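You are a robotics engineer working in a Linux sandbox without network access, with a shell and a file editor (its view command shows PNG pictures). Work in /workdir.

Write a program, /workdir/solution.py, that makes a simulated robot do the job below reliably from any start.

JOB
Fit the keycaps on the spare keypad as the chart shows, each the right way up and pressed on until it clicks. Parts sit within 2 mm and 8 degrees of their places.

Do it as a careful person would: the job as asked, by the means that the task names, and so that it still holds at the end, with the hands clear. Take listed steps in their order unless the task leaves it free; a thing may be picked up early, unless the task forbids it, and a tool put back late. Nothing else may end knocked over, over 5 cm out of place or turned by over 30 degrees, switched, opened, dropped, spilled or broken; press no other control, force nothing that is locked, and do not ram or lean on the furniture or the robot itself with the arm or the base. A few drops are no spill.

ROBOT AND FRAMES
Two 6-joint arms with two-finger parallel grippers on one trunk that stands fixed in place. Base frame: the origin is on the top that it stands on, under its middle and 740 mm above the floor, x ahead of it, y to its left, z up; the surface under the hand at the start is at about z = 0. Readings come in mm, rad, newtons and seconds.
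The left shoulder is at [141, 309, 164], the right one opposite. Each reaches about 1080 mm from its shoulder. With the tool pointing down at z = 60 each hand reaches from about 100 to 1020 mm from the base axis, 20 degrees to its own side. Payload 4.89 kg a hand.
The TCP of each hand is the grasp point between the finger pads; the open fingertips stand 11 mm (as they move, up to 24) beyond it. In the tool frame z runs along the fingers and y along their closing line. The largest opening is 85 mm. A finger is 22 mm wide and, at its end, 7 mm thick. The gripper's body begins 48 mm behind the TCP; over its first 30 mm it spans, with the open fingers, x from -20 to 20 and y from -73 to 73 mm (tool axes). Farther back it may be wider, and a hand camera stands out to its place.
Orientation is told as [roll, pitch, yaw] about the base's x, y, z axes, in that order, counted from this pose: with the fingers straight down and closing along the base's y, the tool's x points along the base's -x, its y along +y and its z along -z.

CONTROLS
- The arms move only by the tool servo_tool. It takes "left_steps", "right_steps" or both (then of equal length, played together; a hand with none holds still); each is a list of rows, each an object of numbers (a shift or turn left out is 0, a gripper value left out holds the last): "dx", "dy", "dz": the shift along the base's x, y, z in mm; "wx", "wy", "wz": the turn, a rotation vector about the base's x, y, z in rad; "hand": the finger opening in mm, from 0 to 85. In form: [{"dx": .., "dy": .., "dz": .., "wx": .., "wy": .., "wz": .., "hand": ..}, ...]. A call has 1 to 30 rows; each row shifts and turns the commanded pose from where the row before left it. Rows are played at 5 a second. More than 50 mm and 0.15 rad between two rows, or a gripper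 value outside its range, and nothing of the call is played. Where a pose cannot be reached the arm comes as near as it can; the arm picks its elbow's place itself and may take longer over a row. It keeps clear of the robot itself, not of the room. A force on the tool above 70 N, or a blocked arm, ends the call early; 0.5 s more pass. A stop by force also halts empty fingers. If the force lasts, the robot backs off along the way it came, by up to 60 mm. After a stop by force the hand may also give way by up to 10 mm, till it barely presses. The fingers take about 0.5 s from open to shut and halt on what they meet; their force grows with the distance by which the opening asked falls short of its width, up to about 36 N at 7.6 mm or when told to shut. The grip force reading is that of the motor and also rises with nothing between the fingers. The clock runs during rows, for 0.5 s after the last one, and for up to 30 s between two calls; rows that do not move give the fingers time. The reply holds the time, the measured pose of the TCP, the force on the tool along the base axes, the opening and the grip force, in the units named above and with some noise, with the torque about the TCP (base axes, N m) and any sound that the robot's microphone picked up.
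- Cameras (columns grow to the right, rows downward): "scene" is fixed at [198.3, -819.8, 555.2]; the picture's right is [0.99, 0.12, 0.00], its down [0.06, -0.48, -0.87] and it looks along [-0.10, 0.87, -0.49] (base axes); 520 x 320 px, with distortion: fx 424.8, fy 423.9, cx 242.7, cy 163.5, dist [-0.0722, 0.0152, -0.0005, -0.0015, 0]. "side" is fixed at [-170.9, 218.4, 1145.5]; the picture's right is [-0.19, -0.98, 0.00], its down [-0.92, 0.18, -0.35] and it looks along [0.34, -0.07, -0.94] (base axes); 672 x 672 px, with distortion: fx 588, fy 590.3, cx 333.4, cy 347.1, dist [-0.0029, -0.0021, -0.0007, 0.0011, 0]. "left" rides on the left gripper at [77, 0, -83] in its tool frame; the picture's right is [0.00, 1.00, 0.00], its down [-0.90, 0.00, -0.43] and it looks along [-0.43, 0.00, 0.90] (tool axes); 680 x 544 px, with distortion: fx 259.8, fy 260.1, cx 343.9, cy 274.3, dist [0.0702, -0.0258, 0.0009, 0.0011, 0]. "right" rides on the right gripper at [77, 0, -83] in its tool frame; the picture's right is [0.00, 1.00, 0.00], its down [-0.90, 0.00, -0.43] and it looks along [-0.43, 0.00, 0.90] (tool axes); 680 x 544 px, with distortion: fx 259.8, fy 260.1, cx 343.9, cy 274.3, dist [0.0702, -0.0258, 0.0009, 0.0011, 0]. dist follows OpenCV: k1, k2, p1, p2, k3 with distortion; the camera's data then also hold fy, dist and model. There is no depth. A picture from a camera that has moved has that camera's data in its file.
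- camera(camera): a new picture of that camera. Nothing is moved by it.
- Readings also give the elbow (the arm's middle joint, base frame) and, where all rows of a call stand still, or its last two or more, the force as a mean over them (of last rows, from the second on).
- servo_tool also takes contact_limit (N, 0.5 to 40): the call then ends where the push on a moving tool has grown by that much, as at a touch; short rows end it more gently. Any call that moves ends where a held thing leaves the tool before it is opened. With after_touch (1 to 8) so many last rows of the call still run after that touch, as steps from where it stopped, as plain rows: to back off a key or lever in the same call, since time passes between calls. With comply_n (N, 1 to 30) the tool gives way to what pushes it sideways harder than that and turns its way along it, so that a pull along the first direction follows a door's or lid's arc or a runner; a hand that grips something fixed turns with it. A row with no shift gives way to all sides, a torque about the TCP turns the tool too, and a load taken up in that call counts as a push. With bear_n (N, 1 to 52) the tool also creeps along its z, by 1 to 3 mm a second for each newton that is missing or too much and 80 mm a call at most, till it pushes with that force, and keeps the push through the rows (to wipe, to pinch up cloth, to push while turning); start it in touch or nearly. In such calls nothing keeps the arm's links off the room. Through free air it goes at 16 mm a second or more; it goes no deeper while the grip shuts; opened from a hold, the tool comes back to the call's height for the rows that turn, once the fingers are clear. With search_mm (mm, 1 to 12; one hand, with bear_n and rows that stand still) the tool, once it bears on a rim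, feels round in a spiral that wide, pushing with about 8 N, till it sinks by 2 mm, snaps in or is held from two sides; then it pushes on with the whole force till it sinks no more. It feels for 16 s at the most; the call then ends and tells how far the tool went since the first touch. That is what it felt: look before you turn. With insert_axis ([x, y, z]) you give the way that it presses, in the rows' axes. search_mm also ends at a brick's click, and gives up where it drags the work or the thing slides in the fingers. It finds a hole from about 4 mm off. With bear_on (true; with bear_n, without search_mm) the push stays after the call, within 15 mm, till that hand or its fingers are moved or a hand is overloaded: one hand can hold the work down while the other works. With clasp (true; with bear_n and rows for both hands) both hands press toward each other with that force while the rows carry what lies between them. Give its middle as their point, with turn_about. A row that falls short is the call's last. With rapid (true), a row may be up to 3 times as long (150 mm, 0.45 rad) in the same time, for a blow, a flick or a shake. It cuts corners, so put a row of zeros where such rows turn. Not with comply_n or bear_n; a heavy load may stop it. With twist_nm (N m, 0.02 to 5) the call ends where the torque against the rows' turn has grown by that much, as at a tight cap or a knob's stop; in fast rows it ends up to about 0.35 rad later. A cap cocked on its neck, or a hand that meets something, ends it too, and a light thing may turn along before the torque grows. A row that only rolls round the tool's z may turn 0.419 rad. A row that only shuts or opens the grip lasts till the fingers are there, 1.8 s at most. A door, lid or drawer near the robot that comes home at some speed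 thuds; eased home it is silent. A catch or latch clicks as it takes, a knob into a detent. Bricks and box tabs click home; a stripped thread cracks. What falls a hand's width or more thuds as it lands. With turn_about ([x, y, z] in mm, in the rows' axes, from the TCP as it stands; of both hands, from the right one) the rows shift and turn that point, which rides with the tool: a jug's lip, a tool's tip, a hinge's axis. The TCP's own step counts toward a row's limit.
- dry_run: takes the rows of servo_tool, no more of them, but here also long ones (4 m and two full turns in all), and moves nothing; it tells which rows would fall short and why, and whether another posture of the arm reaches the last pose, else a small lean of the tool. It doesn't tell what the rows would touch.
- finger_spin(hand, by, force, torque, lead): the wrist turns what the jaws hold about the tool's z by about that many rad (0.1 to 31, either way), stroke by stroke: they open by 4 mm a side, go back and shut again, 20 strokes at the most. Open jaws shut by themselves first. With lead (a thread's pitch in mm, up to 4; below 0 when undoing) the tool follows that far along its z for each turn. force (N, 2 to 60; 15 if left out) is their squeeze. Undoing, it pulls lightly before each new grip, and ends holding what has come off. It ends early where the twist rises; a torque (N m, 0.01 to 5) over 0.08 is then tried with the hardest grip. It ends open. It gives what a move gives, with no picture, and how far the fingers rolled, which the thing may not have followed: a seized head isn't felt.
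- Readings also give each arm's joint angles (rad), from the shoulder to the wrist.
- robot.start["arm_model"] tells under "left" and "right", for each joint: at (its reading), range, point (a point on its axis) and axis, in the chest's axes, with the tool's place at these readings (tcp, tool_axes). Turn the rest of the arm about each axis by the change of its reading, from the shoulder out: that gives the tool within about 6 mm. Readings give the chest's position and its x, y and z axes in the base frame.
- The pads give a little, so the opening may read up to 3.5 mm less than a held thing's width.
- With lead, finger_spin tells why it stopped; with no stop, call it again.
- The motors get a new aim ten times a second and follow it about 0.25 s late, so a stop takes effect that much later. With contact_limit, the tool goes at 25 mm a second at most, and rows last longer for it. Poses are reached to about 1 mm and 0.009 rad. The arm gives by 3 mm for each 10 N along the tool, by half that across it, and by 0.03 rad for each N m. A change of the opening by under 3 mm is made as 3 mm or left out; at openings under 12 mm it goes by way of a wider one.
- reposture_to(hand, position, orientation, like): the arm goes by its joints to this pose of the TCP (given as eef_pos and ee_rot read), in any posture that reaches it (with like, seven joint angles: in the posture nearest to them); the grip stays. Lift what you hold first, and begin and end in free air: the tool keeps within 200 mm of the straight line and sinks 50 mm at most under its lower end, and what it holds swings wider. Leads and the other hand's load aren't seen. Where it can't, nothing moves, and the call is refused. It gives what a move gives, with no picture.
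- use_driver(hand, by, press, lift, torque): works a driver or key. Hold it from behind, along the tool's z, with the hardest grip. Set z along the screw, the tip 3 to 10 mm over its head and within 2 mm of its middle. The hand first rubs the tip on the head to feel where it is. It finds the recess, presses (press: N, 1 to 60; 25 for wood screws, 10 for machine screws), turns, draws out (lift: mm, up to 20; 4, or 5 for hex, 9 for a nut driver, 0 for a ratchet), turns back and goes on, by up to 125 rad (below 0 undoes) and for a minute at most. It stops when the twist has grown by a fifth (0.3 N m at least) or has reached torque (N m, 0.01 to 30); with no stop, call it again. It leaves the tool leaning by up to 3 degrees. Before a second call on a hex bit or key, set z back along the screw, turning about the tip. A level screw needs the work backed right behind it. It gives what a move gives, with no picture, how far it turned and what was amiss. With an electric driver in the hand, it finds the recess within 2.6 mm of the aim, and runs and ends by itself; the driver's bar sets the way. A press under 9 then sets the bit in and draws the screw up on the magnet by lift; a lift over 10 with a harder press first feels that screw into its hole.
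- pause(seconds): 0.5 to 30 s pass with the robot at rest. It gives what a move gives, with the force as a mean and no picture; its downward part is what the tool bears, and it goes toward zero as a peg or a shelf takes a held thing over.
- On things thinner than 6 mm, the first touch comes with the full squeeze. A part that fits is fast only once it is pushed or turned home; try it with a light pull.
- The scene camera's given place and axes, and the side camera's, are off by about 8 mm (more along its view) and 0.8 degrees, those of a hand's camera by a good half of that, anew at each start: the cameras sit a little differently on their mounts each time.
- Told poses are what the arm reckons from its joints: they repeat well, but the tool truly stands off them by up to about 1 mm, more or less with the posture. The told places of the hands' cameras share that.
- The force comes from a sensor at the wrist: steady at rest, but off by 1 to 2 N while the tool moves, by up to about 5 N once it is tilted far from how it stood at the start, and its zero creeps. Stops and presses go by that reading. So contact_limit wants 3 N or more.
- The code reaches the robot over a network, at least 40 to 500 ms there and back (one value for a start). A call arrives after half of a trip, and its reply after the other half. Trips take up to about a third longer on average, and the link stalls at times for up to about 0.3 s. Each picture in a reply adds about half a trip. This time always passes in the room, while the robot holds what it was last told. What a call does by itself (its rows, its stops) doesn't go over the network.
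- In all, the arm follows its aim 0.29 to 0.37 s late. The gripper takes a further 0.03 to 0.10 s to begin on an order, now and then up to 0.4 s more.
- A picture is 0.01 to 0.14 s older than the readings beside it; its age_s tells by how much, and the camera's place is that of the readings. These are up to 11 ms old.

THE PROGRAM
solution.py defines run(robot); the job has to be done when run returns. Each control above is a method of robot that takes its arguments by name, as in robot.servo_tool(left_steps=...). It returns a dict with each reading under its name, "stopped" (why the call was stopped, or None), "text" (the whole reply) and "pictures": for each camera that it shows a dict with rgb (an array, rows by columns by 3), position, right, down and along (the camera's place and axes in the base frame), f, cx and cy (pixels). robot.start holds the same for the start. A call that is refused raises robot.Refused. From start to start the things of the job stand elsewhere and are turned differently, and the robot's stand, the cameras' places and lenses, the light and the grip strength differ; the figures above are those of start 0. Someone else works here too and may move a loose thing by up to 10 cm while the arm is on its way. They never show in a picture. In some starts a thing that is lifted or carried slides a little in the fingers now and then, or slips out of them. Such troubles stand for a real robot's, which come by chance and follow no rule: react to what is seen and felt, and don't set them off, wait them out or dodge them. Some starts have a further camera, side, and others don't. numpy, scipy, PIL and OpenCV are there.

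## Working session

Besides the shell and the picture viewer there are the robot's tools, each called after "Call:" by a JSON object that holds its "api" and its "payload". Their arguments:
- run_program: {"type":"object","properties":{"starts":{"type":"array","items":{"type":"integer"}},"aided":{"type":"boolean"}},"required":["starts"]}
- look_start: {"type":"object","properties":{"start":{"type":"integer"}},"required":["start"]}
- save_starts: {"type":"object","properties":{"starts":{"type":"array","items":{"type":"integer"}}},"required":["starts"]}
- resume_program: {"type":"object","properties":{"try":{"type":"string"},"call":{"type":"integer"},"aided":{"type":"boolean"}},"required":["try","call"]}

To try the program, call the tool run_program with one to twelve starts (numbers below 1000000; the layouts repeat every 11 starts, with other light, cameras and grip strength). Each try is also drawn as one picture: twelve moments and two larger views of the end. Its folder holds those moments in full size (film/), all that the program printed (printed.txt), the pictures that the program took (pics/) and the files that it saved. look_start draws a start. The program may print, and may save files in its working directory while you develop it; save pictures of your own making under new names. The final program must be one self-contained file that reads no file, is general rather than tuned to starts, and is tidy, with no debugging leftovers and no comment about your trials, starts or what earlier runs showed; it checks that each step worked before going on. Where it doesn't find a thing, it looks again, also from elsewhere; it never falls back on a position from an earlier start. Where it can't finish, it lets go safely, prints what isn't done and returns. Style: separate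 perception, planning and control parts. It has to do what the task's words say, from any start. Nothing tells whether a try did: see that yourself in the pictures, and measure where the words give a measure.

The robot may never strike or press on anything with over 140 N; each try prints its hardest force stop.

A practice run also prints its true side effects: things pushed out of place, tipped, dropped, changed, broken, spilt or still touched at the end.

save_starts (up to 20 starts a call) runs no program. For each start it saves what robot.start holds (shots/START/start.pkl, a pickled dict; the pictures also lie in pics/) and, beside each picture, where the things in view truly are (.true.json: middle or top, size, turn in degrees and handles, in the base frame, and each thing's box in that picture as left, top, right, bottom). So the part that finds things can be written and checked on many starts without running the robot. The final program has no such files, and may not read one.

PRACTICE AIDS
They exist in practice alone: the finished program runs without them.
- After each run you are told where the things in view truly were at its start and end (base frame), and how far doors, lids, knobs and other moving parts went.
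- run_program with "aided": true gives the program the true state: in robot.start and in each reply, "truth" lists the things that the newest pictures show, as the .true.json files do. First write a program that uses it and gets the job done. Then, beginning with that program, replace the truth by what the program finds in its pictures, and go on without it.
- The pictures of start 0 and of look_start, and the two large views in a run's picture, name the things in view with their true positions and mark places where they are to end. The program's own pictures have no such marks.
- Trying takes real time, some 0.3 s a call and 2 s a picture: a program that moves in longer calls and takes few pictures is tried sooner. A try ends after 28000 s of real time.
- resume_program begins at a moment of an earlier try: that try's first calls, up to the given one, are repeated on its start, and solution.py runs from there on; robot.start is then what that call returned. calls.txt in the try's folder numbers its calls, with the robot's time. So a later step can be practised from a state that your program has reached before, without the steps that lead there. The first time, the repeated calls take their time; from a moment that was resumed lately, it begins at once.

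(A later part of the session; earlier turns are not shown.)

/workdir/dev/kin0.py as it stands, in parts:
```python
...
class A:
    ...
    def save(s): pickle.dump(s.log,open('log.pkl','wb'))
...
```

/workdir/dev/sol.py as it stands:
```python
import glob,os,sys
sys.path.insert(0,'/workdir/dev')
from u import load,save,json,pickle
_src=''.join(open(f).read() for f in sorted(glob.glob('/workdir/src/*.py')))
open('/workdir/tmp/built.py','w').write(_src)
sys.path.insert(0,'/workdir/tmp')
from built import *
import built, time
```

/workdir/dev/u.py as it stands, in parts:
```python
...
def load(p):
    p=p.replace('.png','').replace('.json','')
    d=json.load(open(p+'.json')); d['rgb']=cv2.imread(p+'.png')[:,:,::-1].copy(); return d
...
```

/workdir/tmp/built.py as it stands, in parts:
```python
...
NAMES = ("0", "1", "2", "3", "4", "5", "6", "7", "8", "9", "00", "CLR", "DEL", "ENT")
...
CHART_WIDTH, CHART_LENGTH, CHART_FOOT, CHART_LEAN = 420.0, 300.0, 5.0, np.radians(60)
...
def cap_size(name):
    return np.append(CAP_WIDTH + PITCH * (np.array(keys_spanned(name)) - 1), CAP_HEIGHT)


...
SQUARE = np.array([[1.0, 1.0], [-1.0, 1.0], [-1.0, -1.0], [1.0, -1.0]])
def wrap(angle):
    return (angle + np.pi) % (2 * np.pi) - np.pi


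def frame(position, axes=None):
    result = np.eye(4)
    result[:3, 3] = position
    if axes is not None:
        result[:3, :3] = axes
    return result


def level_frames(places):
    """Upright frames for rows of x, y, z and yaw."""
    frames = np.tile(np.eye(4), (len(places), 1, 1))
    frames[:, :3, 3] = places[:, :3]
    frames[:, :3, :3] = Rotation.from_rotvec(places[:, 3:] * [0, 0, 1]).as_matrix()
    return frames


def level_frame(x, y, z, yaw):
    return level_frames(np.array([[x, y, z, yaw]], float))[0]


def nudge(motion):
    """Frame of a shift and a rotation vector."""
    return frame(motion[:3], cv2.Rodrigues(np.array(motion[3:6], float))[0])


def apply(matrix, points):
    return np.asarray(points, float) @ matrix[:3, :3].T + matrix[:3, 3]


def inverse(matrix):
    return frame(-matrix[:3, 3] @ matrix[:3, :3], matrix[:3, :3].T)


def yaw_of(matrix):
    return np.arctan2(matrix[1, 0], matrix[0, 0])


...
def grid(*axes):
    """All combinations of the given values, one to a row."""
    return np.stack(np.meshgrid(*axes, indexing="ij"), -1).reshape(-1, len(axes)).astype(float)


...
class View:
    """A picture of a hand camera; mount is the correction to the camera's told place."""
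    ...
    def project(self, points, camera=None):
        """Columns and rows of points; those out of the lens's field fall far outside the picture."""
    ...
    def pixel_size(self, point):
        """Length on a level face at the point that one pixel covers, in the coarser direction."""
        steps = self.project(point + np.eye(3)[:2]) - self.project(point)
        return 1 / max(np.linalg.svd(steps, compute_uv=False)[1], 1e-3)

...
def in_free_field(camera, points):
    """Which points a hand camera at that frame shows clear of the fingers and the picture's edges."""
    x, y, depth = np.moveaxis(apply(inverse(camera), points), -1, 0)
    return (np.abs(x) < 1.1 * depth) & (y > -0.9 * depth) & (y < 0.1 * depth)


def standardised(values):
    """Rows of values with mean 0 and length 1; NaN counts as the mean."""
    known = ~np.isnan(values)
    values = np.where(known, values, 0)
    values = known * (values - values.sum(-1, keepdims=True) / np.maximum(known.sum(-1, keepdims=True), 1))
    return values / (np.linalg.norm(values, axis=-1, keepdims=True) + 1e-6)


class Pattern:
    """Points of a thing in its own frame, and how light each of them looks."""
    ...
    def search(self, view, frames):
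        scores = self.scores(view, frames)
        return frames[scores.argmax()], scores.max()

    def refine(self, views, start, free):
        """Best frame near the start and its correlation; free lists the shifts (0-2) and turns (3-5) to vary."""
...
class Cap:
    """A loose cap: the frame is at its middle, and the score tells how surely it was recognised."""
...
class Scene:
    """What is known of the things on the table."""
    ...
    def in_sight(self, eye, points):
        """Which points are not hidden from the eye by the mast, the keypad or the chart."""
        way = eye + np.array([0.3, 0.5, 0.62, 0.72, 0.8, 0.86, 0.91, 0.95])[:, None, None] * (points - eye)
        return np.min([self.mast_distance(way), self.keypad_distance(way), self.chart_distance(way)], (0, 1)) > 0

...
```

Call:
{"api": "run_program", "payload": {"starts": [11,12,14,15,17,18,19,9,10], "aided": true}}

```text
start 11: the program ran to its end; ended at 216 s after 162 calls; force stops 0; side effects: none; picture: runs/010_start11/film.png
truly, at the start (base frame, mm): seven keycap middle [26.0, -231.0, 7.0], turned -1.0 degrees; eight keycap middle [-2.0, 303.0, 7.0], turned 102.0 degrees; nine keycap middle [87.0, -132.0, 7.0], turned -67.0 degrees; four keycap middle [186.0, 197.0, 7.0], turned 109.0 degrees; five keycap middle [139.0, -181.0, 7.0], turned -116.0 degrees; six keycap middle [30.0, 154.0, 7.0], turned 24.0 degrees; one keycap middle [218.0, 266.0, 7.0], turned 125.0 degrees; two keycap middle [67.0, -309.0, 7.0], turned 55.0 degrees; three keycap middle [82.0, 201.0, 7.0], turned -124.0 degrees; clear keycap middle [243.0, 98.0, 7.0], turned 63.0 degrees; delete keycap middle [68.0, -252.0, 7.0], turned 99.0 degrees; double zero keycap middle [130.0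, -235.0, 7.0], turned 112.0 degrees; zero keycap middle [345.0, 274.0, 7.0], turned -27.0 degrees; enter keycap middle [234.0, -254.0, 7.0], turned -150.0 degrees; keypad chart middle [449.0, -80.0, 133.0], turned -105.0 degrees
truly, at the end (base frame, mm): seven keycap middle [26.0, -231.0, 7.0], turned -1.0 degrees; eight keycap middle [-2.0, 303.0, 7.0], turned 102.0 degrees; nine keycap middle [87.0, -132.0, 7.0], turned -67.0 degrees; four keycap middle [186.0, 197.0, 7.0], turned 109.0 degrees; five keycap middle [139.0, -181.0, 7.0], turned -116.0 degrees; six keycap middle [30.0, 154.0, 7.0], turned 24.0 degrees; one keycap middle [153.0, 265.0, 7.0], turned 138.0 degrees; two keycap middle [67.0, -309.0, 7.0], turned 55.0 degrees; three keycap middle [82.0, 201.0, 7.0], turned -124.0 degrees; clear keycap middle [243.0, 98.0, 7.0], turned 63.0 degrees; delete keycap middle [68.0, -252.0, 7.0], turned 99.0 degrees; double zero keycap middle [130.0, -235.0, 7.0], turned 112.0 degrees; zero keycap middle [345.0, 274.0, 7.0], turned -27.0 degrees; enter keycap middle [234.0, -254.0, 7.0], turned -150.0 degrees
CAL right [167.79  -8.37] -89.87 [  5.76  -4.47 -11.15] [-0.27  0.12  0.42] 0.23167462156172394
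CAL left [168.18  -7.73] -90.08 [ 5.31 -4.8   4.42] [-0.08  0.14  0.04] 0.13848050290594083

start 12: the program ran to its end; ended at 253 s after 161 calls; force stops 0; side effects: none; picture: runs/010_start12/film.png
truly, at the start (base frame, mm): seven keycap middle [12.0, -116.0, 7.0], turned -94.0 degrees; eight keycap middle [142.0, 193.0, 7.0], turned -28.0 degrees; nine keycap middle [124.0, -192.0, 7.0], turned 55.0 degrees; four keycap middle [281.0, 199.0, 7.0], turned -46.0 degrees; five keycap middle [167.0, -249.0, 7.0], turned 145.0 degrees; six keycap middle [56.0, 107.0, 7.0], turned -149.0 degrees; one keycap middle [170.0, 263.0, 7.0], turned 141.0 degrees; two keycap middle [83.0, -259.0, 7.0], turned -153.0 degrees; three keycap middle [-28.0, 74.0, 7.0], turned 124.0 degrees; clear keycap middle [292.0, 44.0, 7.0], turned 79.0 degrees; delete keycap middle [200.0, -204.0, 7.0], turned 179.0 degrees; double zero keycap middle [138.0, -147.0, 7.0], turned 32.0 degrees; zero keycap middle [233.0, 148.0, 7.0], turned 144.0 degrees; enter keycap middle [343.0, -253.0, 7.0], turned 46.0 degrees; keypad chart middle [461.0, 57.0, 133.0], turned -98.0 degrees
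truly, at the end (base frame, mm): seven keycap middle [12.0, -116.0, 7.0], turned -94.0 degrees; eight keycap middle [142.0, 193.0, 7.0], turned -28.0 degrees; nine keycap middle [124.0, -192.0, 7.0], turned 55.0 degrees; four keycap middle [281.0, 199.0, 7.0], turned -46.0 degrees; five keycap middle [167.0, -249.0, 7.0], turned 145.0 degrees; six keycap middle [56.0, 107.0, 7.0], turned -149.0 degrees; one keycap middle [170.0, 263.0, 7.0], turned 141.0 degrees; two keycap middle [83.0, -259.0, 7.0], turned -153.0 degrees; three keycap middle [-28.0, 74.0, 7.0], turned 124.0 degrees; clear keycap middle [292.0, 44.0, 7.0], turned 79.0 degrees; delete keycap middle [200.0, -204.0, 7.0], turned 179.0 degrees; double zero keycap middle [138.0, -147.0, 7.0], turned 32.0 degrees; zero keycap middle [233.0, 148.0, 7.0], turned 144.0 degrees; enter keycap middle [343.0, -253.0, 7.0], turned 46.0 degrees
CAL right [167.7   -8.32] -89.88 [-2.87  3.71  4.14] [ 0.08 -0.4  -0.38] 0.2452077229899031
CAL left [167.52  -8.16] -89.94 [ 2.07 -1.13 -2.11] [-0.35  0.43 -0.17] 0.2085215660047996

start 14: the program ran to its end; ended at 250 s after 173 calls; force stops 0; side effects: none; picture: runs/010_start14/film.png
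truly, at the start (base frame, mm): seven keycap middle [14.0, -269.0, 7.0], turned 150.0 degrees; eight keycap middle [176.0, 262.0, 7.0], turned 110.0 degrees; nine keycap middle [98.0, -85.0, 7.0], turned 3.0 degrees; four keycap middle [245.0, 262.0, 7.0], turned -72.0 degrees; five keycap middle [276.0, -351.0, 7.0], turned -74.0 degrees; six keycap middle [84.0, 140.0, 7.0], turned -41.0 degrees; one keycap middle [48.0, 244.0, 7.0], turned 126.0 degrees; two keycap middle [-32.0, -210.0, 7.0], turned 96.0 degrees; three keycap middle [10.0, 307.0, 7.0], turned 99.0 degrees; clear keycap middle [37.0, 77.0, 7.0], turned -52.0 degrees; delete keycap middle [143.0, -223.0, 7.0], turned -87.0 degrees; double zero keycap middle [86.0, -185.0, 7.0], turned -76.0 degrees; zero keycap middle [283.0, 152.0, 7.0], turned -16.0 degrees; enter keycap middle [191.0, -281.0, 7.0], turned -171.0 degrees; keypad chart middle [449.0, 44.0, 133.0], turned -87.0 degrees
truly, at the end (base frame, mm): seven keycap middle [14.0, -269.0, 7.0], turned 150.0 degrees; eight keycap middle [176.0, 262.0, 7.0], turned 110.0 degrees; nine keycap middle [98.0, -85.0, 7.0], turned 3.0 degrees; four keycap middle [245.0, 262.0, 7.0], turned -72.0 degrees; five keycap middle [276.0, -351.0, 7.0], turned -74.0 degrees; six keycap middle [84.0, 140.0, 7.0], turned -41.0 degrees; one keycap middle [48.0, 244.0, 7.0], turned 126.0 degrees; two keycap middle [-32.0, -210.0, 7.0], turned 96.0 degrees; three keycap middle [10.0, 307.0, 7.0], turned 99.0 degrees; delete keycap middle [143.0, -223.0, 7.0], turned -87.0 degrees; double zero keycap middle [86.0, -185.0, 7.0], turned -76.0 degrees; zero keycap middle [283.0, 152.0, 7.0], turned -16.0 degrees; enter keycap middle [191.0, -281.0, 7.0],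 turned -171.0 degrees
CAL right [168.16  -7.79] -90.22 [-0.13  0.76 -4.64] [-0.48  0.15  0.01] 0.25531723283483104
CAL left [167.72  -7.38] -90.05 [-2.37 -0.81  5.69] [-0.18 -0.4  -0.19] 0.23990698831021134

start 15: the program ran to its end; ended at 237 s after 178 calls; force stops 0; side effects: none; picture: runs/010_start15/film.png
truly, at the start (base frame, mm): seven keycap middle [57.0, -77.0, 7.0], turned -7.0 degrees; eight keycap middle [102.0, 181.0, 7.0], turned -101.0 degrees; nine keycap middle [188.0, -162.0, 7.0], turned -37.0 degrees; four keycap middle [206.0, 224.0, 7.0], turned -81.0 degrees; five keycap middle [168.0, -315.0, 7.0], turned 170.0 degrees; six keycap middle [9.0, 74.0, 7.0], turned 64.0 degrees; one keycap middle [170.0, 266.0, 7.0], turned -114.0 degrees; two keycap middle [48.0, -216.0, 7.0], turned 124.0 degrees; three keycap middle [-1.0, 125.0, 7.0], turned 122.0 degrees; clear keycap middle [73.0, 71.0, 7.0], turned -31.0 degrees; delete keycap middle [248.0, -267.0, 7.0], turned -68.0 degrees; double zero keycap middle [73.0, -123.0, 7.0], turned 141.0 degrees; zero keycap middle [196.0, 126.0, 7.0], turned -110.0 degrees; enter keycap middle [299.0, -206.0, 7.0], turned 176.0 degrees; keypad chart middle [434.0, 32.0, 133.0], turned -93.0 degrees
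truly, at the end (base frame, mm): seven keycap middle [57.0, -77.0, 7.0], turned -7.0 degrees; eight keycap middle [102.0, 181.0, 7.0], turned -101.0 degrees; nine keycap middle [188.0, -162.0, 7.0], turned -37.0 degrees; four keycap middle [206.0, 224.0, 7.0], turned -81.0 degrees; five keycap middle [168.0, -315.0, 7.0], turned 170.0 degrees; six keycap middle [9.0, 74.0, 7.0], turned 64.0 degrees; one keycap middle [170.0, 266.0, 7.0], turned -114.0 degrees; two keycap middle [48.0, -216.0, 7.0], turned 124.0 degrees; three keycap middle [-1.0, 125.0, 7.0], turned 122.0 degrees; clear keycap middle [73.0, 71.0, 7.0], turned -31.0 degrees; delete keycap middle [248.0, -267.0, 7.0], turned -68.0 degrees; double zero keycap middle [73.0, -123.0, 7.0], turned 141.0 degrees; zero keycap middle [196.0, 126.0, 7.0], turned -110.0 degrees; enter keycap middle [299.0, -206.0, 7.0], turned 176.0 degrees
CAL right [167.82  -8.32] -89.96 [-2.18  3.66 -9.99] [-0.52  0.24  0.22] 0.25674147903326133
CAL left [168.4   -7.89] -90.0 [-0.21 -2.05 -4.01] [-0.15 -0.15 -0.09] 0.15206059709287922

start 17: the program ran to its end; ended at 196 s after 158 calls; force stops 0; side effects: none; picture: runs/010_start17/film.png
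truly, at the start (base frame, mm): seven keycap middle [43.0, -193.0, 7.0], turned -28.0 degrees; eight keycap middle [44.0, 172.0, 7.0], turned -78.0 degrees; nine keycap middle [71.0, -87.0, 7.0], turned -141.0 degrees; four keycap middle [126.0, 226.0, 7.0], turned 44.0 degrees; five keycap middle [-5.0, -209.0, 7.0], turned 153.0 degrees; six keycap middle [-26.0, 93.0, 7.0], turned -80.0 degrees; one keycap middle [112.0, 296.0, 7.0], turned -137.0 degrees; two keycap middle [-13.0, -330.0, 7.0], turned 31.0 degrees; three keycap middle [97.0, 106.0, 7.0], turned -49.0 degrees; clear keycap middle [227.0, 189.0, 7.0], turned 100.0 degrees; delete keycap middle [169.0, -305.0, 7.0], turned 154.0 degrees; double zero keycap middle [97.0, -239.0, 7.0], turned 94.0 degrees; zero keycap middle [294.0, 216.0, 7.0], turned -118.0 degrees; enter keycap middle [137.0, -153.0, 7.0], turned 12.0 degrees; keypad chart middle [395.0, -84.0, 133.0], turned -73.0 degrees
truly, at the end (base frame, mm): seven keycap middle [43.0, -193.0, 7.0], turned -28.0 degrees; eight keycap middle [44.0, 172.0, 7.0], turned -78.0 degrees; nine keycap middle [71.0, -87.0, 7.0], turned -141.0 degrees; four keycap middle [126.0, 226.0, 7.0], turned 44.0 degrees; five keycap middle [-5.0, -209.0, 7.0], turned 153.0 degrees; six keycap middle [-26.0, 93.0, 7.0], turned -80.0 degrees; one keycap middle [112.0, 296.0, 7.0], turned -137.0 degrees; two keycap middle [-13.0, -330.0, 7.0], turned 31.0 degrees; three keycap middle [97.0, 106.0, 7.0], turned -49.0 degrees; clear keycap middle [227.0, 189.0, 7.0], turned 100.0 degrees; delete keycap middle [169.0, -305.0, 7.0], turned 154.0 degrees; double zero keycap middle [97.0, -239.0, 7.0], turned 94.0 degrees; enter keycap middle [137.0, -153.0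, 7.0], turned 12.0 degrees
CAL right [168.09  -8.07] -89.97 [3.04 0.37 7.64] [-0.13 -0.36  0.51] 0.2186708001517827
CAL left [167.38  -7.91] -90.06 [ 4.47  0.06 -9.57] [-0.21  0.12 -0.38] 0.18040215584347377

start 18: the program ran to its end; ended at 229 s after 179 calls; force stops 0; side effects: none; picture: runs/010_start18/film.png
truly, at the start (base frame, mm): seven keycap middle [3.0, -183.0, 7.0], turned 85.0 degrees; eight keycap middle [81.0, 234.0, 7.0], turned 93.0 degrees; nine keycap middle [231.0, -150.0, 7.0], turned 145.0 degrees; four keycap middle [72.0, 106.0, 7.0], turned -87.0 degrees; five keycap middle [83.0, -270.0, 7.0], turned 179.0 degrees; six keycap middle [-19.0, 199.0, 7.0], turned 44.0 degrees; one keycap middle [217.0, 232.0, 7.0], turned 14.0 degrees; two keycap middle [127.0, -254.0, 7.0], turned 117.0 degrees; three keycap middle [-8.0, 252.0, 7.0], turned 165.0 degrees; clear keycap middle [165.0, 155.0, 7.0], turned 23.0 degrees; delete keycap middle [224.0, -214.0, 7.0], turned 177.0 degrees; double zero keycap middle [98.0, -212.0, 7.0], turned 166.0 degrees; zero keycap middle [223.0, 129.0, 7.0], turned 175.0 degrees; enter keycap middle [319.0, -269.0, 7.0], turned -52.0 degrees; keypad chart middle [438.0, 53.0, 133.0], turned -82.0 degrees
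truly, at the end (base frame, mm): seven keycap middle [3.0, -183.0, 7.0], turned 85.0 degrees; eight keycap middle [81.0, 234.0, 7.0], turned 93.0 degrees; nine keycap middle [286.0, -164.0, 7.0], turned 137.0 degrees; four keycap middle [72.0, 106.0, 7.0], turned -87.0 degrees; five keycap middle [83.0, -270.0, 7.0], turned 179.0 degrees; six keycap middle [-19.0, 199.0, 7.0], turned 44.0 degrees; one keycap middle [217.0, 232.0, 7.0], turned 14.0 degrees; two keycap middle [127.0, -254.0, 7.0], turned 117.0 degrees; three keycap middle [-8.0, 252.0, 7.0], turned 165.0 degrees; clear keycap middle [165.0, 155.0, 7.0], turned 23.0 degrees; delete keycap middle [224.0, -214.0, 7.0], turned 177.0 degrees; double zero keycap middle [98.0, -212.0, 7.0], turned 166.0 degrees; zero keycap middle [223.0, 129.0, 7.0], turned 175.0 degrees; enter keycap middle [319.0, -269.0, 7.0], turned -52.0 degrees
CAL right [168.08  -7.41] -90.04 [-2.49  2.33 -2.3 ] [-0.71  0.63  0.27] 0.280260464711452
CAL left [167.71  -7.63] -89.98 [ 0.48  2.93 -6.47] [0.03 0.58 0.33] 0.20818924560650026

start 19: the program ran to its end; ended at 220 s after 173 calls; force stops 0; side effects: none; picture: runs/010_start19/film.png
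truly, at the start (base frame, mm): seven keycap middle [31.0, -227.0, 7.0], turned -92.0 degrees; eight keycap middle [81.0, 230.0, 7.0], turned -98.0 degrees; nine keycap middle [254.0, -104.0, 7.0], turned -59.0 degrees; four keycap middle [142.0, 239.0, 7.0], turned -31.0 degrees; five keycap middle [261.0, -229.0, 7.0], turned -174.0 degrees; six keycap middle [47.0, 116.0, 7.0], turned -106.0 degrees; one keycap middle [98.0, 169.0, 7.0], turned -142.0 degrees; two keycap middle [133.0, -194.0, 7.0], turned 31.0 degrees; three keycap middle [-21.0, 113.0, 7.0], turned -49.0 degrees; clear keycap middle [242.0, 139.0, 7.0], turned 54.0 degrees; delete keycap middle [211.0, -121.0, 7.0], turned 99.0 degrees; double zero keycap middle [19.0, -136.0, 7.0], turned -75.0 degrees; zero keycap middle [258.0, 200.0, 7.0], turned 40.0 degrees; enter keycap middle [191.0, -263.0, 7.0], turned -166.0 degrees; keypad chart middle [431.0, -52.0, 133.0], turned -101.0 degrees
truly, at the end (base frame, mm): seven keycap middle [31.0, -227.0, 7.0], turned -92.0 degrees; eight keycap middle [81.0, 230.0, 7.0], turned -98.0 degrees; nine keycap middle [254.0, -104.0, 7.0], turned -59.0 degrees; four keycap middle [142.0, 239.0, 7.0], turned -31.0 degrees; five keycap middle [261.0, -229.0, 7.0], turned -174.0 degrees; six keycap middle [47.0, 116.0, 7.0], turned -106.0 degrees; one keycap middle [98.0, 169.0, 7.0], turned -142.0 degrees; two keycap middle [133.0, -194.0, 7.0], turned 31.0 degrees; three keycap middle [-21.0, 113.0, 7.0], turned -49.0 degrees; clear keycap middle [242.0, 139.0, 7.0], turned 54.0 degrees; delete keycap middle [211.0, -121.0, 7.0], turned 99.0 degrees; double zero keycap middle [19.0, -136.0, 7.0], turned -75.0 degrees; zero keycap middle [258.0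, 200.0, 7.0], turned 40.0 degrees; enter keycap middle [191.0, -263.0, 7.0], turned -166.0 degrees
CAL right [168.01  -7.94] -90.15 [-0.12  3.14 -7.42] [ 0.28 -0.15  0.01] 0.27155395352977363
CAL left [168.58  -7.69] -89.97 [ 0.42 -2.24  0.06] [ 0.06  0.16 -0.06] 0.25885411970249467

start 9: the program ran to its end; ended at 218 s after 157 calls; force stops 0; side effects: none; picture: runs/010_start9/film.png
truly, at the start (base frame, mm): seven keycap middle [29.0, -174.0, 7.0], turned -143.0 degrees; eight keycap middle [71.0, 277.0, 7.0], turned 104.0 degrees; nine keycap middle [299.0, -2.0, 7.0], turned 35.0 degrees; four keycap middle [230.0, 238.0, 7.0], turned -99.0 degrees; five keycap middle [71.0, -103.0, 7.0], turned -106.0 degrees; six keycap middle [4.0, 204.0, 7.0], turned 140.0 degrees; one keycap middle [159.0, 310.0, 7.0], turned 177.0 degrees; two keycap middle [96.0, -189.0, 7.0], turned 51.0 degrees; three keycap middle [148.0, 361.0, 7.0], turned 167.0 degrees; clear keycap middle [121.0, 201.0, 7.0], turned -169.0 degrees; delete keycap middle [228.0, -7.0, 7.0], turned 41.0 degrees; double zero keycap middle [61.0, 61.0, 7.0], turned -23.0 degrees; zero keycap middle [214.0, 314.0, 7.0], turned -24.0 degrees; enter keycap middle [224.0, -118.0, 7.0], turned -26.0 degrees; keypad chart middle [461.0, 63.0, 133.0], turned -93.0 degrees; nickel roll middle [260.0, 1094.0, 16.0], turned -90.0 degrees
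truly, at the end (base frame, mm): seven keycap middle [29.0, -174.0, 7.0], turned -143.0 degrees; eight keycap middle [71.0, 277.0, 7.0], turned 104.0 degrees; nine keycap middle [299.0, -2.0, 7.0], turned 35.0 degrees; four keycap middle [230.0, 238.0, 7.0], turned -99.0 degrees; five keycap middle [71.0, -103.0, 7.0], turned -106.0 degrees; six keycap middle [4.0, 204.0, 7.0], turned 140.0 degrees; one keycap middle [159.0, 310.0, 7.0], turned 177.0 degrees; two keycap middle [96.0, -189.0, 7.0], turned 51.0 degrees; three keycap middle [148.0, 361.0, 7.0], turned 167.0 degrees; clear keycap middle [121.0, 201.0, 7.0], turned -169.0 degrees; delete keycap middle [228.0, -7.0, 7.0], turned 41.0 degrees; double zero keycap middle [61.0, 61.0, 7.0], turned -23.0 degrees; zero keycap middle [214.0, 314.0, 7.0], turned -24.0 degrees; enter keycap middle [224.0, -118.0, 7.0], turned -26.0 degrees
CAL right [168.08  92.1 ] -90.14 [ 3.03 -0.48  1.09] [-0.3   0.06  0.2 ] 0.24108286548467897
CAL left [168.18  91.98] -89.99 [-2.11  2.15 -4.16] [-0.02 -0.2  -0.05] 0.1934135957965051

start 10: the program ran to its end; ended at 277 s after 161 calls; force stops 0; side effects: none; picture: runs/010_start10/film.png
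truly, at the start (base frame, mm): seven keycap middle [120.0, -162.0, 7.0], turned -74.0 degrees; eight keycap middle [35.0, 313.0, 7.0], turned -51.0 degrees; nine keycap middle [79.0, -127.0, 7.0], turned 57.0 degrees; four keycap middle [84.0, 91.0, 7.0], turned -83.0 degrees; five keycap middle [156.0, -258.0, 7.0], turned -54.0 degrees; six keycap middle [42.0, 69.0, 7.0], turned 176.0 degrees; one keycap middle [116.0, 288.0, 7.0], turned 79.0 degrees; two keycap middle [33.0, -255.0, 7.0], turned -28.0 degrees; three keycap middle [42.0, 258.0, 7.0], turned -100.0 degrees; clear keycap middle [141.0, 122.0, 7.0], turned -1.0 degrees; delete keycap middle [211.0, -243.0, 7.0], turned 1.0 degrees; double zero keycap middle [-32.0, -115.0, 7.0], turned -56.0 degrees; zero keycap middle [214.0, 203.0, 7.0], turned -43.0 degrees; enter keycap middle [246.0, -148.0, 7.0], turned 22.0 degrees; keypad chart middle [447.0, -83.0, 133.0], turned -104.0 degrees
truly, at the end (base frame, mm): seven keycap middle [120.0, -162.0, 7.0], turned -74.0 degrees; eight keycap middle [35.0, 313.0, 7.0], turned -51.0 degrees; nine keycap middle [79.0, -127.0, 7.0], turned 57.0 degrees; four keycap middle [84.0, 91.0, 7.0], turned -83.0 degrees; five keycap middle [156.0, -258.0, 7.0], turned -54.0 degrees; six keycap middle [42.0, 69.0, 7.0], turned 176.0 degrees; one keycap middle [116.0, 288.0, 7.0], turned 79.0 degrees; two keycap middle [33.0, -255.0, 7.0], turned -28.0 degrees; three keycap middle [42.0, 258.0, 7.0], turned -100.0 degrees; delete keycap middle [211.0, -243.0, 7.0], turned 1.0 degrees; double zero keycap middle [-32.0, -115.0, 7.0], turned -56.0 degrees; zero keycap middle [214.0, 203.0, 7.0], turned -43.0 degrees; enter keycap middle [164.0, -171.0, 7.0],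 turned 33.0 degrees
CAL right [168.15  -8.  ] -89.95 [-6.49  1.63  8.36] [-0.37  0.19 -0.26] 0.2366722108521887
CAL left [168.18  -8.19] -89.99 [0.26 0.05 8.69] [-0.41 -0.04 -0.29] 0.19981048436532348
```

```bash
cd /workdir; cat > dev/data.py <<'E'
from sol import *
TN={'zero':'0','one':'1','two':'2','three':'3','four':'4','five':'5','six':'6','seven':'7','eight':'8','nine':'9','double zero':'00','clear':'CLR','delete':'DEL','enter':'ENT'}
RUNS=sorted(glob.glob('/workdir/runs/009_*')+glob.glob('/workdir/runs/010_*'))
def dataset(run):
    o=pickle.load(open(run+'/out.pkl','rb')); V=[]
    for f in sorted(glob.glob(run+'/pics/*.png')):
        n,c=os.path.basename(f)[:-4].split('_')
        if n=='000': continue
        p=load(f); v=View(p,o['mount'][c]); v.file=f; v.hand=c; v.rgb=p['rgb']; V.append(v)
    caps=[Cap(TN[n[:-7]],level_frame(*t['centre'],np.radians(t['yaw']))) for n,t in o['truth'].items() if n.endswith('keycap')]
    t=o['truth']['keypad chart']
    sc=Scene(); sc.keypad=o['keypad']['right']; sc.loose=caps
    sc.chart=level_frame(*t['centre'][:2],0,np.radians(t['yaw']))@frame((0,-96.5,5))@nudge([0,0,0,CHART_LEAN,0,0])
    return V,sc,o
E
cat > dev/mktpl.py <<'E'
from data import *
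S=6; R=14
def patch(v,f,R=R,Ry=None,cubic=True):
    Ry=Ry or R
    g=grid((np.arange(2*Ry*S)+0.5)/S-Ry,(np.arange(2*R*S)+0.5)/S-R); P=np.c_[g[:,1],-g[:,0],np.full(len(g),7.)]
    px=v.project(apply(f,P)).astype(np.float32).reshape(2*Ry*S,2*R*S,2)
    return cv2.remap(v.light,px[...,0],px[...,1],cv2.INTER_LANCZOS4)
obs={n:[] for n in NAMES}
for run in RUNS:
    V,sc,o=dataset(run)
    for v in V:
        for c in sc.loose:
            top=c.frame[:3,3]+[0,0,7]
            if in_free_field(v.frame,top+SQUARE@np.eye(3)[:2]*12).all() and sc.in_sight(v.frame[:3,3],top[None])[0]:
                ps=v.pixel_size(top)
                if ps<0.62: obs[c.name].append((ps,v,c.frame))
g=grid((np.arange(2*R*S)+0.5)/S-R,(np.arange(2*R*S)+0.5)/S-R); P=np.c_[g[:,1],-g[:,0],np.full(len(g),7.)]
inner=(np.abs(P[:,:2]).max(1)<8.6)
out={}
for n in NAMES:
    L=sorted(obs[n],key=lambda o:o[0])[:14]
    ps=[patch(v,f) for _,v,f in L]; Z=np.array([standardised(cv2.GaussianBlur(p,(0,0),4).ravel()[inner]) for p in ps])
    T=ps[int((Z@Z.T).sum(1).argmax())]
    for it in range(3):
        sel=inner&(np.arange(len(P))%2==0)&((np.arange(len(P))//(2*R*S))%2==0)
        pat=Pattern(P[sel],T.ravel()[sel]); acc=[];offs=[];big=[]
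        for p,v,f in L:
            f0,_=pat.search(v,f@level_frames(grid(np.arange(-2,2.1,1),np.arange(-2,2.1,1),[0],[0])))
            f1,s=pat.refine([v],f0,(0,1,5))
            if s>0.88:
                q=patch(v,f1,26,26); c=q[12*S:-12*S,12*S:-12*S].ravel()[inner]
                acc.append(((q-c.mean())/c.std(),p**-4)); d=inverse(f)@f1; offs.append([*d[:2,3],np.degrees(yaw_of(d))])
        B=sum(a*w for a,w in acc)/sum(w for a,w in acc); T=B[12*S:-12*S,12*S:-12*S]
    offs=np.array(offs); print(n,len(acc),np.round([l[0] for l in L[:5]],2),offs.mean(0),offs.std(0))
    out[n]=(B,offs.mean(0))
pickle.dump(out,open('/workdir/tmp/tpl_raw.pkl','wb'))
T=[np.clip(128+35*out[n][0][12*S:-12*S,12*S:-12*S],0,255) for n in NAMES]
cv2.imwrite('/workdir/tmp/a.png',cv2.resize(np.vstack([np.hstack(T[:7]),np.hstack(T[7:])]),None,fx=1.5,fy=1.5))
E
cd dev; time python3 mktpl.py
```

```text
0 14 [0.38 0.39 0.39 0.4  0.42] [-0.26  0.04 -0.14] [0.23 0.72 0.27]
1 13 [0.39 0.41 0.42 0.42 0.42] [-0.13  0.28  0.33] [0.64 0.41 0.24]
2 14 [0.38 0.41 0.41 0.42 0.43] [ 0.17  0.07 -0.02] [0.43 0.44 0.3 ]
3 12 [0.4  0.42 0.42 0.43 0.45] [ 0.23  0.04 -0.03] [0.55 0.45 0.28]
4 14 [0.39 0.39 0.41 0.41 0.41] [0.06 0.2  0.26] [0.35 0.49 0.25]
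5 14 [0.38 0.39 0.4  0.42 0.42] [-0.15  0.05 -0.07] [0.49 0.32 0.31]
6 14 [0.37 0.39 0.4  0.4  0.41] [ 0.23  0.02 -0.05] [0.56 0.3  0.21]
7 14 [0.35 0.39 0.39 0.39 0.39] [ 0.19 -0.11  0.18] [0.45 0.41 0.36]
8 14 [0.39 0.4  0.42 0.42 0.44] [-0.03 -0.19  0.23] [0.53 0.42 0.25]
9 13 [0.4  0.4  0.4  0.41 0.42] [0.06 0.02 0.17] [0.58 0.61 0.15]
00 14 [0.39 0.4  0.4  0.42 0.42] [-0.1   0.1   0.23] [0.39 0.62 0.28]
CLR 14 [0.37 0.37 0.39 0.39 0.4 ] [-0.06 -0.07 -0.11] [0.74 0.31 0.19]
DEL 14 [0.39 0.39 0.43 0.44 0.44] [-0.01 -0.06  0.46] [0.28 0.32 0.35]
ENT 13 [0.39 0.39 0.4  0.4  0.41] [-0.27 -0.17  0.04] [0.45 0.4  0.21][ WARN:0@14.778] global loadsave.cpp:1063 imwrite_ Unsupported depth image for selected encoder is fallbacked to CV_8U.

real	0m14.927s
user	0m23.544s
sys	0m0.380s
```

View /workdir/tmp/a.png

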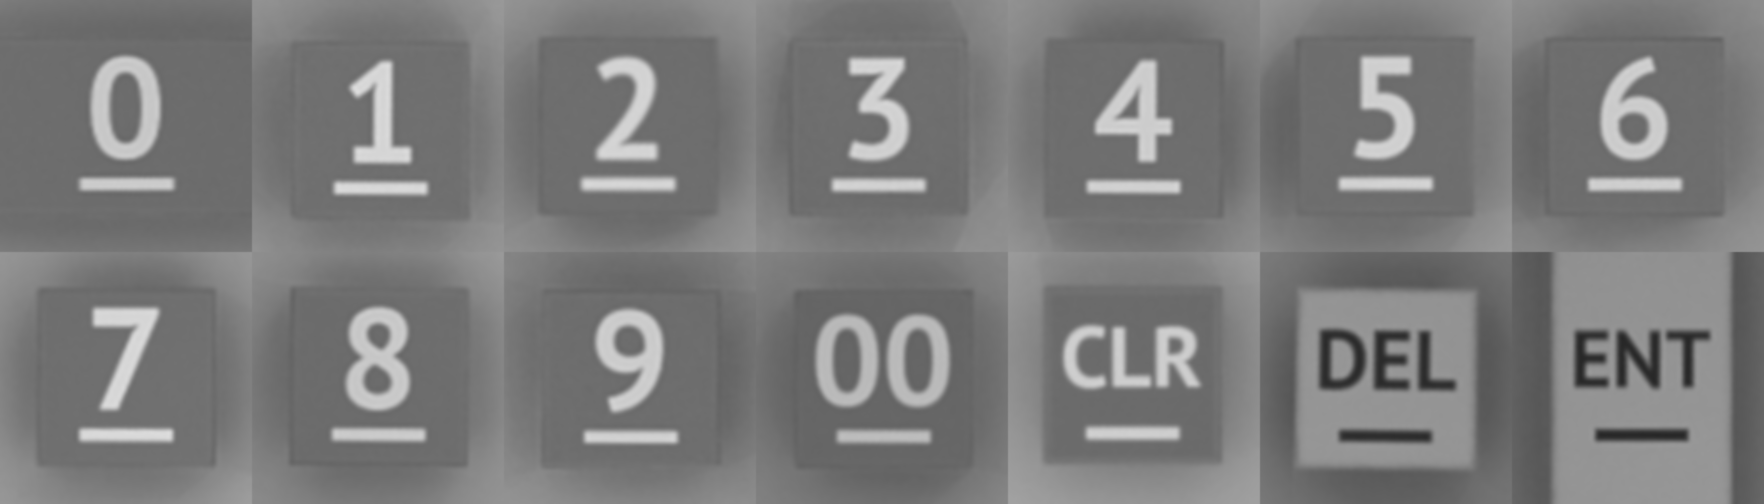

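```bash
cd /workdir/dev; cat > mktpl2.py <<'E'
from data import *
from PIL import Image
import io,textwrap
raw=pickle.load(open('/workdir/tmp/tpl_raw.pkl','rb')); S=6
ax=(np.arange(52*S)+0.5)/S-26; X,Y=np.meshgrid(ax,-ax)
al={};E=[]
def resample(B,cx,cy,a,X,Y):
    x=cx+np.cos(a)*X-np.sin(a)*Y; y=cy+np.sin(a)*X+np.cos(a)*Y
    return map_coordinates(B,[(26-y)*S-0.5,(x+26)*S-0.5],order=3)
bar={}
for n in NAMES:
    B=raw[n][0]*(-1 if n in('DEL','ENT') else 1); inn=(np.abs(X)<8.6)&(np.abs(Y)<8.6)
    bg=np.percentile(B[inn],25); fg=np.percentile(B[inn],96); N=(B-bg)/(fg-bg)
    w=np.clip(N-0.3,0,1)*((np.abs(X)<7)&(Y<-5.0)&(Y>-8.3)); cx=(w*X).sum()/w.sum(); cy=(w*Y).sum()/w.sum()
    a=0.5*np.arctan2(2*(w*(X-cx)*(Y-cy)).sum(),(w*((X-cx)**2-(Y-cy)**2)).sum())
    A=resample(N,cx,cy,a,X,Y+6.4); al[n]=A
    def edge(p,lo,hi):
        g=np.abs(np.gradient(p)); m=(ax>lo)&(ax<hi); i=np.argmax(g*m); k=slice(i-2,i+3); return (g[k]*ax[k]).sum()/g[k].sum()
    px=A[np.abs(ax)<8].mean(0); py=A[:,np.abs(ax)<8].mean(1)[::-1]
    hx,hy=cap_size(n)[:2]/2
    e=[edge(px,-hx-1,-hx+.7),edge(px,hx-.7,hx+1),edge(py,-hy-1,-hy+.7),edge(py,hy-.7,hy+1)]
    print(n,np.round([cx,cy,np.degrees(a)],2),'bar-vs-truth',np.round([cx+raw[n][1][0],cy+raw[n][1][1],np.degrees(a)+raw[n][1][2]],2),'edges',np.round(e,2),np.round([(e[0]+e[1])/2,(e[2]+e[3])/2],2))
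    E.append([(e[0]+e[1])/2,(e[2]+e[3])/2])
c=np.median(E,0); print(c)
R=9; a2=(np.arange(2*R*S)+0.5)/S-R; X2,Y2=np.meshgrid(a2,-a2)
T=np.hstack([(resample(al[n],0,c[1],0,X2,Y2)>0.5)&(np.abs(X2)<8.4)&(np.abs(Y2)<8.4) for n in NAMES])
buf=io.BytesIO(); Image.fromarray(T).save(buf,'PNG',optimize=True); b=base64.b64encode(buf.getvalue()).decode(); print(len(b),T.shape)
open('/workdir/tmp/legends.b64','w').write('\n'.join(textwrap.wrap(b,116)))
cv2.imwrite('/workdir/tmp/a.png',T.astype(np.uint8)*255)
E
python3 mktpl2.py
```

```text
0 [ 0.09 -6.45  0.11] bar-vs-truth [-0.17 -6.41 -0.04] edges [-22.53  22.56  -9.58   9.58] [ 0.01 -0.  ]
1 [ 0.29 -6.92 -0.18] bar-vs-truth [ 0.15 -6.64  0.15] edges [ -9.57   9.93 -10.     9.96] [ 0.18 -0.02]
2 [-0.16 -6.47 -0.02] bar-vs-truth [ 0.   -6.4  -0.04] edges [-10.05  10.1   -9.94   9.98] [0.03 0.02]
3 [-0.4  -6.58  0.01] bar-vs-truth [-0.17 -6.54 -0.02] edges [-9.43 10.06 -9.92  9.58] [ 0.31 -0.17]
4 [-0.01 -6.75 -0.21] bar-vs-truth [ 0.06 -6.55  0.05] edges [-10.05   9.41  -9.89   9.55] [-0.32 -0.17]
5 [ 0.02 -6.42 -0.01] bar-vs-truth [-0.13 -6.37 -0.07] edges [ -9.53   9.73 -10.1   10.05] [ 0.1  -0.03]
6 [-0.34 -6.5   0.12] bar-vs-truth [-0.11 -6.48  0.08] edges [ -9.49   9.96 -10.1   10.08] [ 0.23 -0.01]
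7 [ 0.06 -6.34 -0.27] bar-vs-truth [ 0.25 -6.44 -0.09] edges [-10.08   9.94 -10.    10.08] [-0.07  0.04]
8 [ 0.12 -6.3  -0.47] bar-vs-truth [ 0.09 -6.49 -0.23] edges [-10.12   9.97  -9.95  10.08] [-0.07  0.07]
9 [ 0.11 -6.58 -0.19] bar-vs-truth [ 0.17 -6.55 -0.02] edges [-9.96  9.48 -9.58  9.55] [-0.24 -0.02]
00 [ 0.21 -6.51 -0.16] bar-vs-truth [ 0.1  -6.42  0.07] edges [-10.14   9.97 -10.04   9.97] [-0.08 -0.04]
CLR [-0.15 -6.14 -0.01] bar-vs-truth [-0.22 -6.21 -0.12] edges [-9.95  9.97 -9.77 10.06] [0.01 0.15]
DEL [-0.05 -6.47 -0.68] bar-vs-truth [-0.06 -6.53 -0.23] edges [-9.92  9.92 -9.92  9.9 ] [ 0.   -0.01]
ENT [ 0.42 -6.35 -0.04] bar-vs-truth [ 0.15 -6.51 -0.  ] edges [ -9.91   9.93 -22.42  22.38] [ 0.01 -0.02]
[ 0.01 -0.01]
3124 (108, 1512)
```

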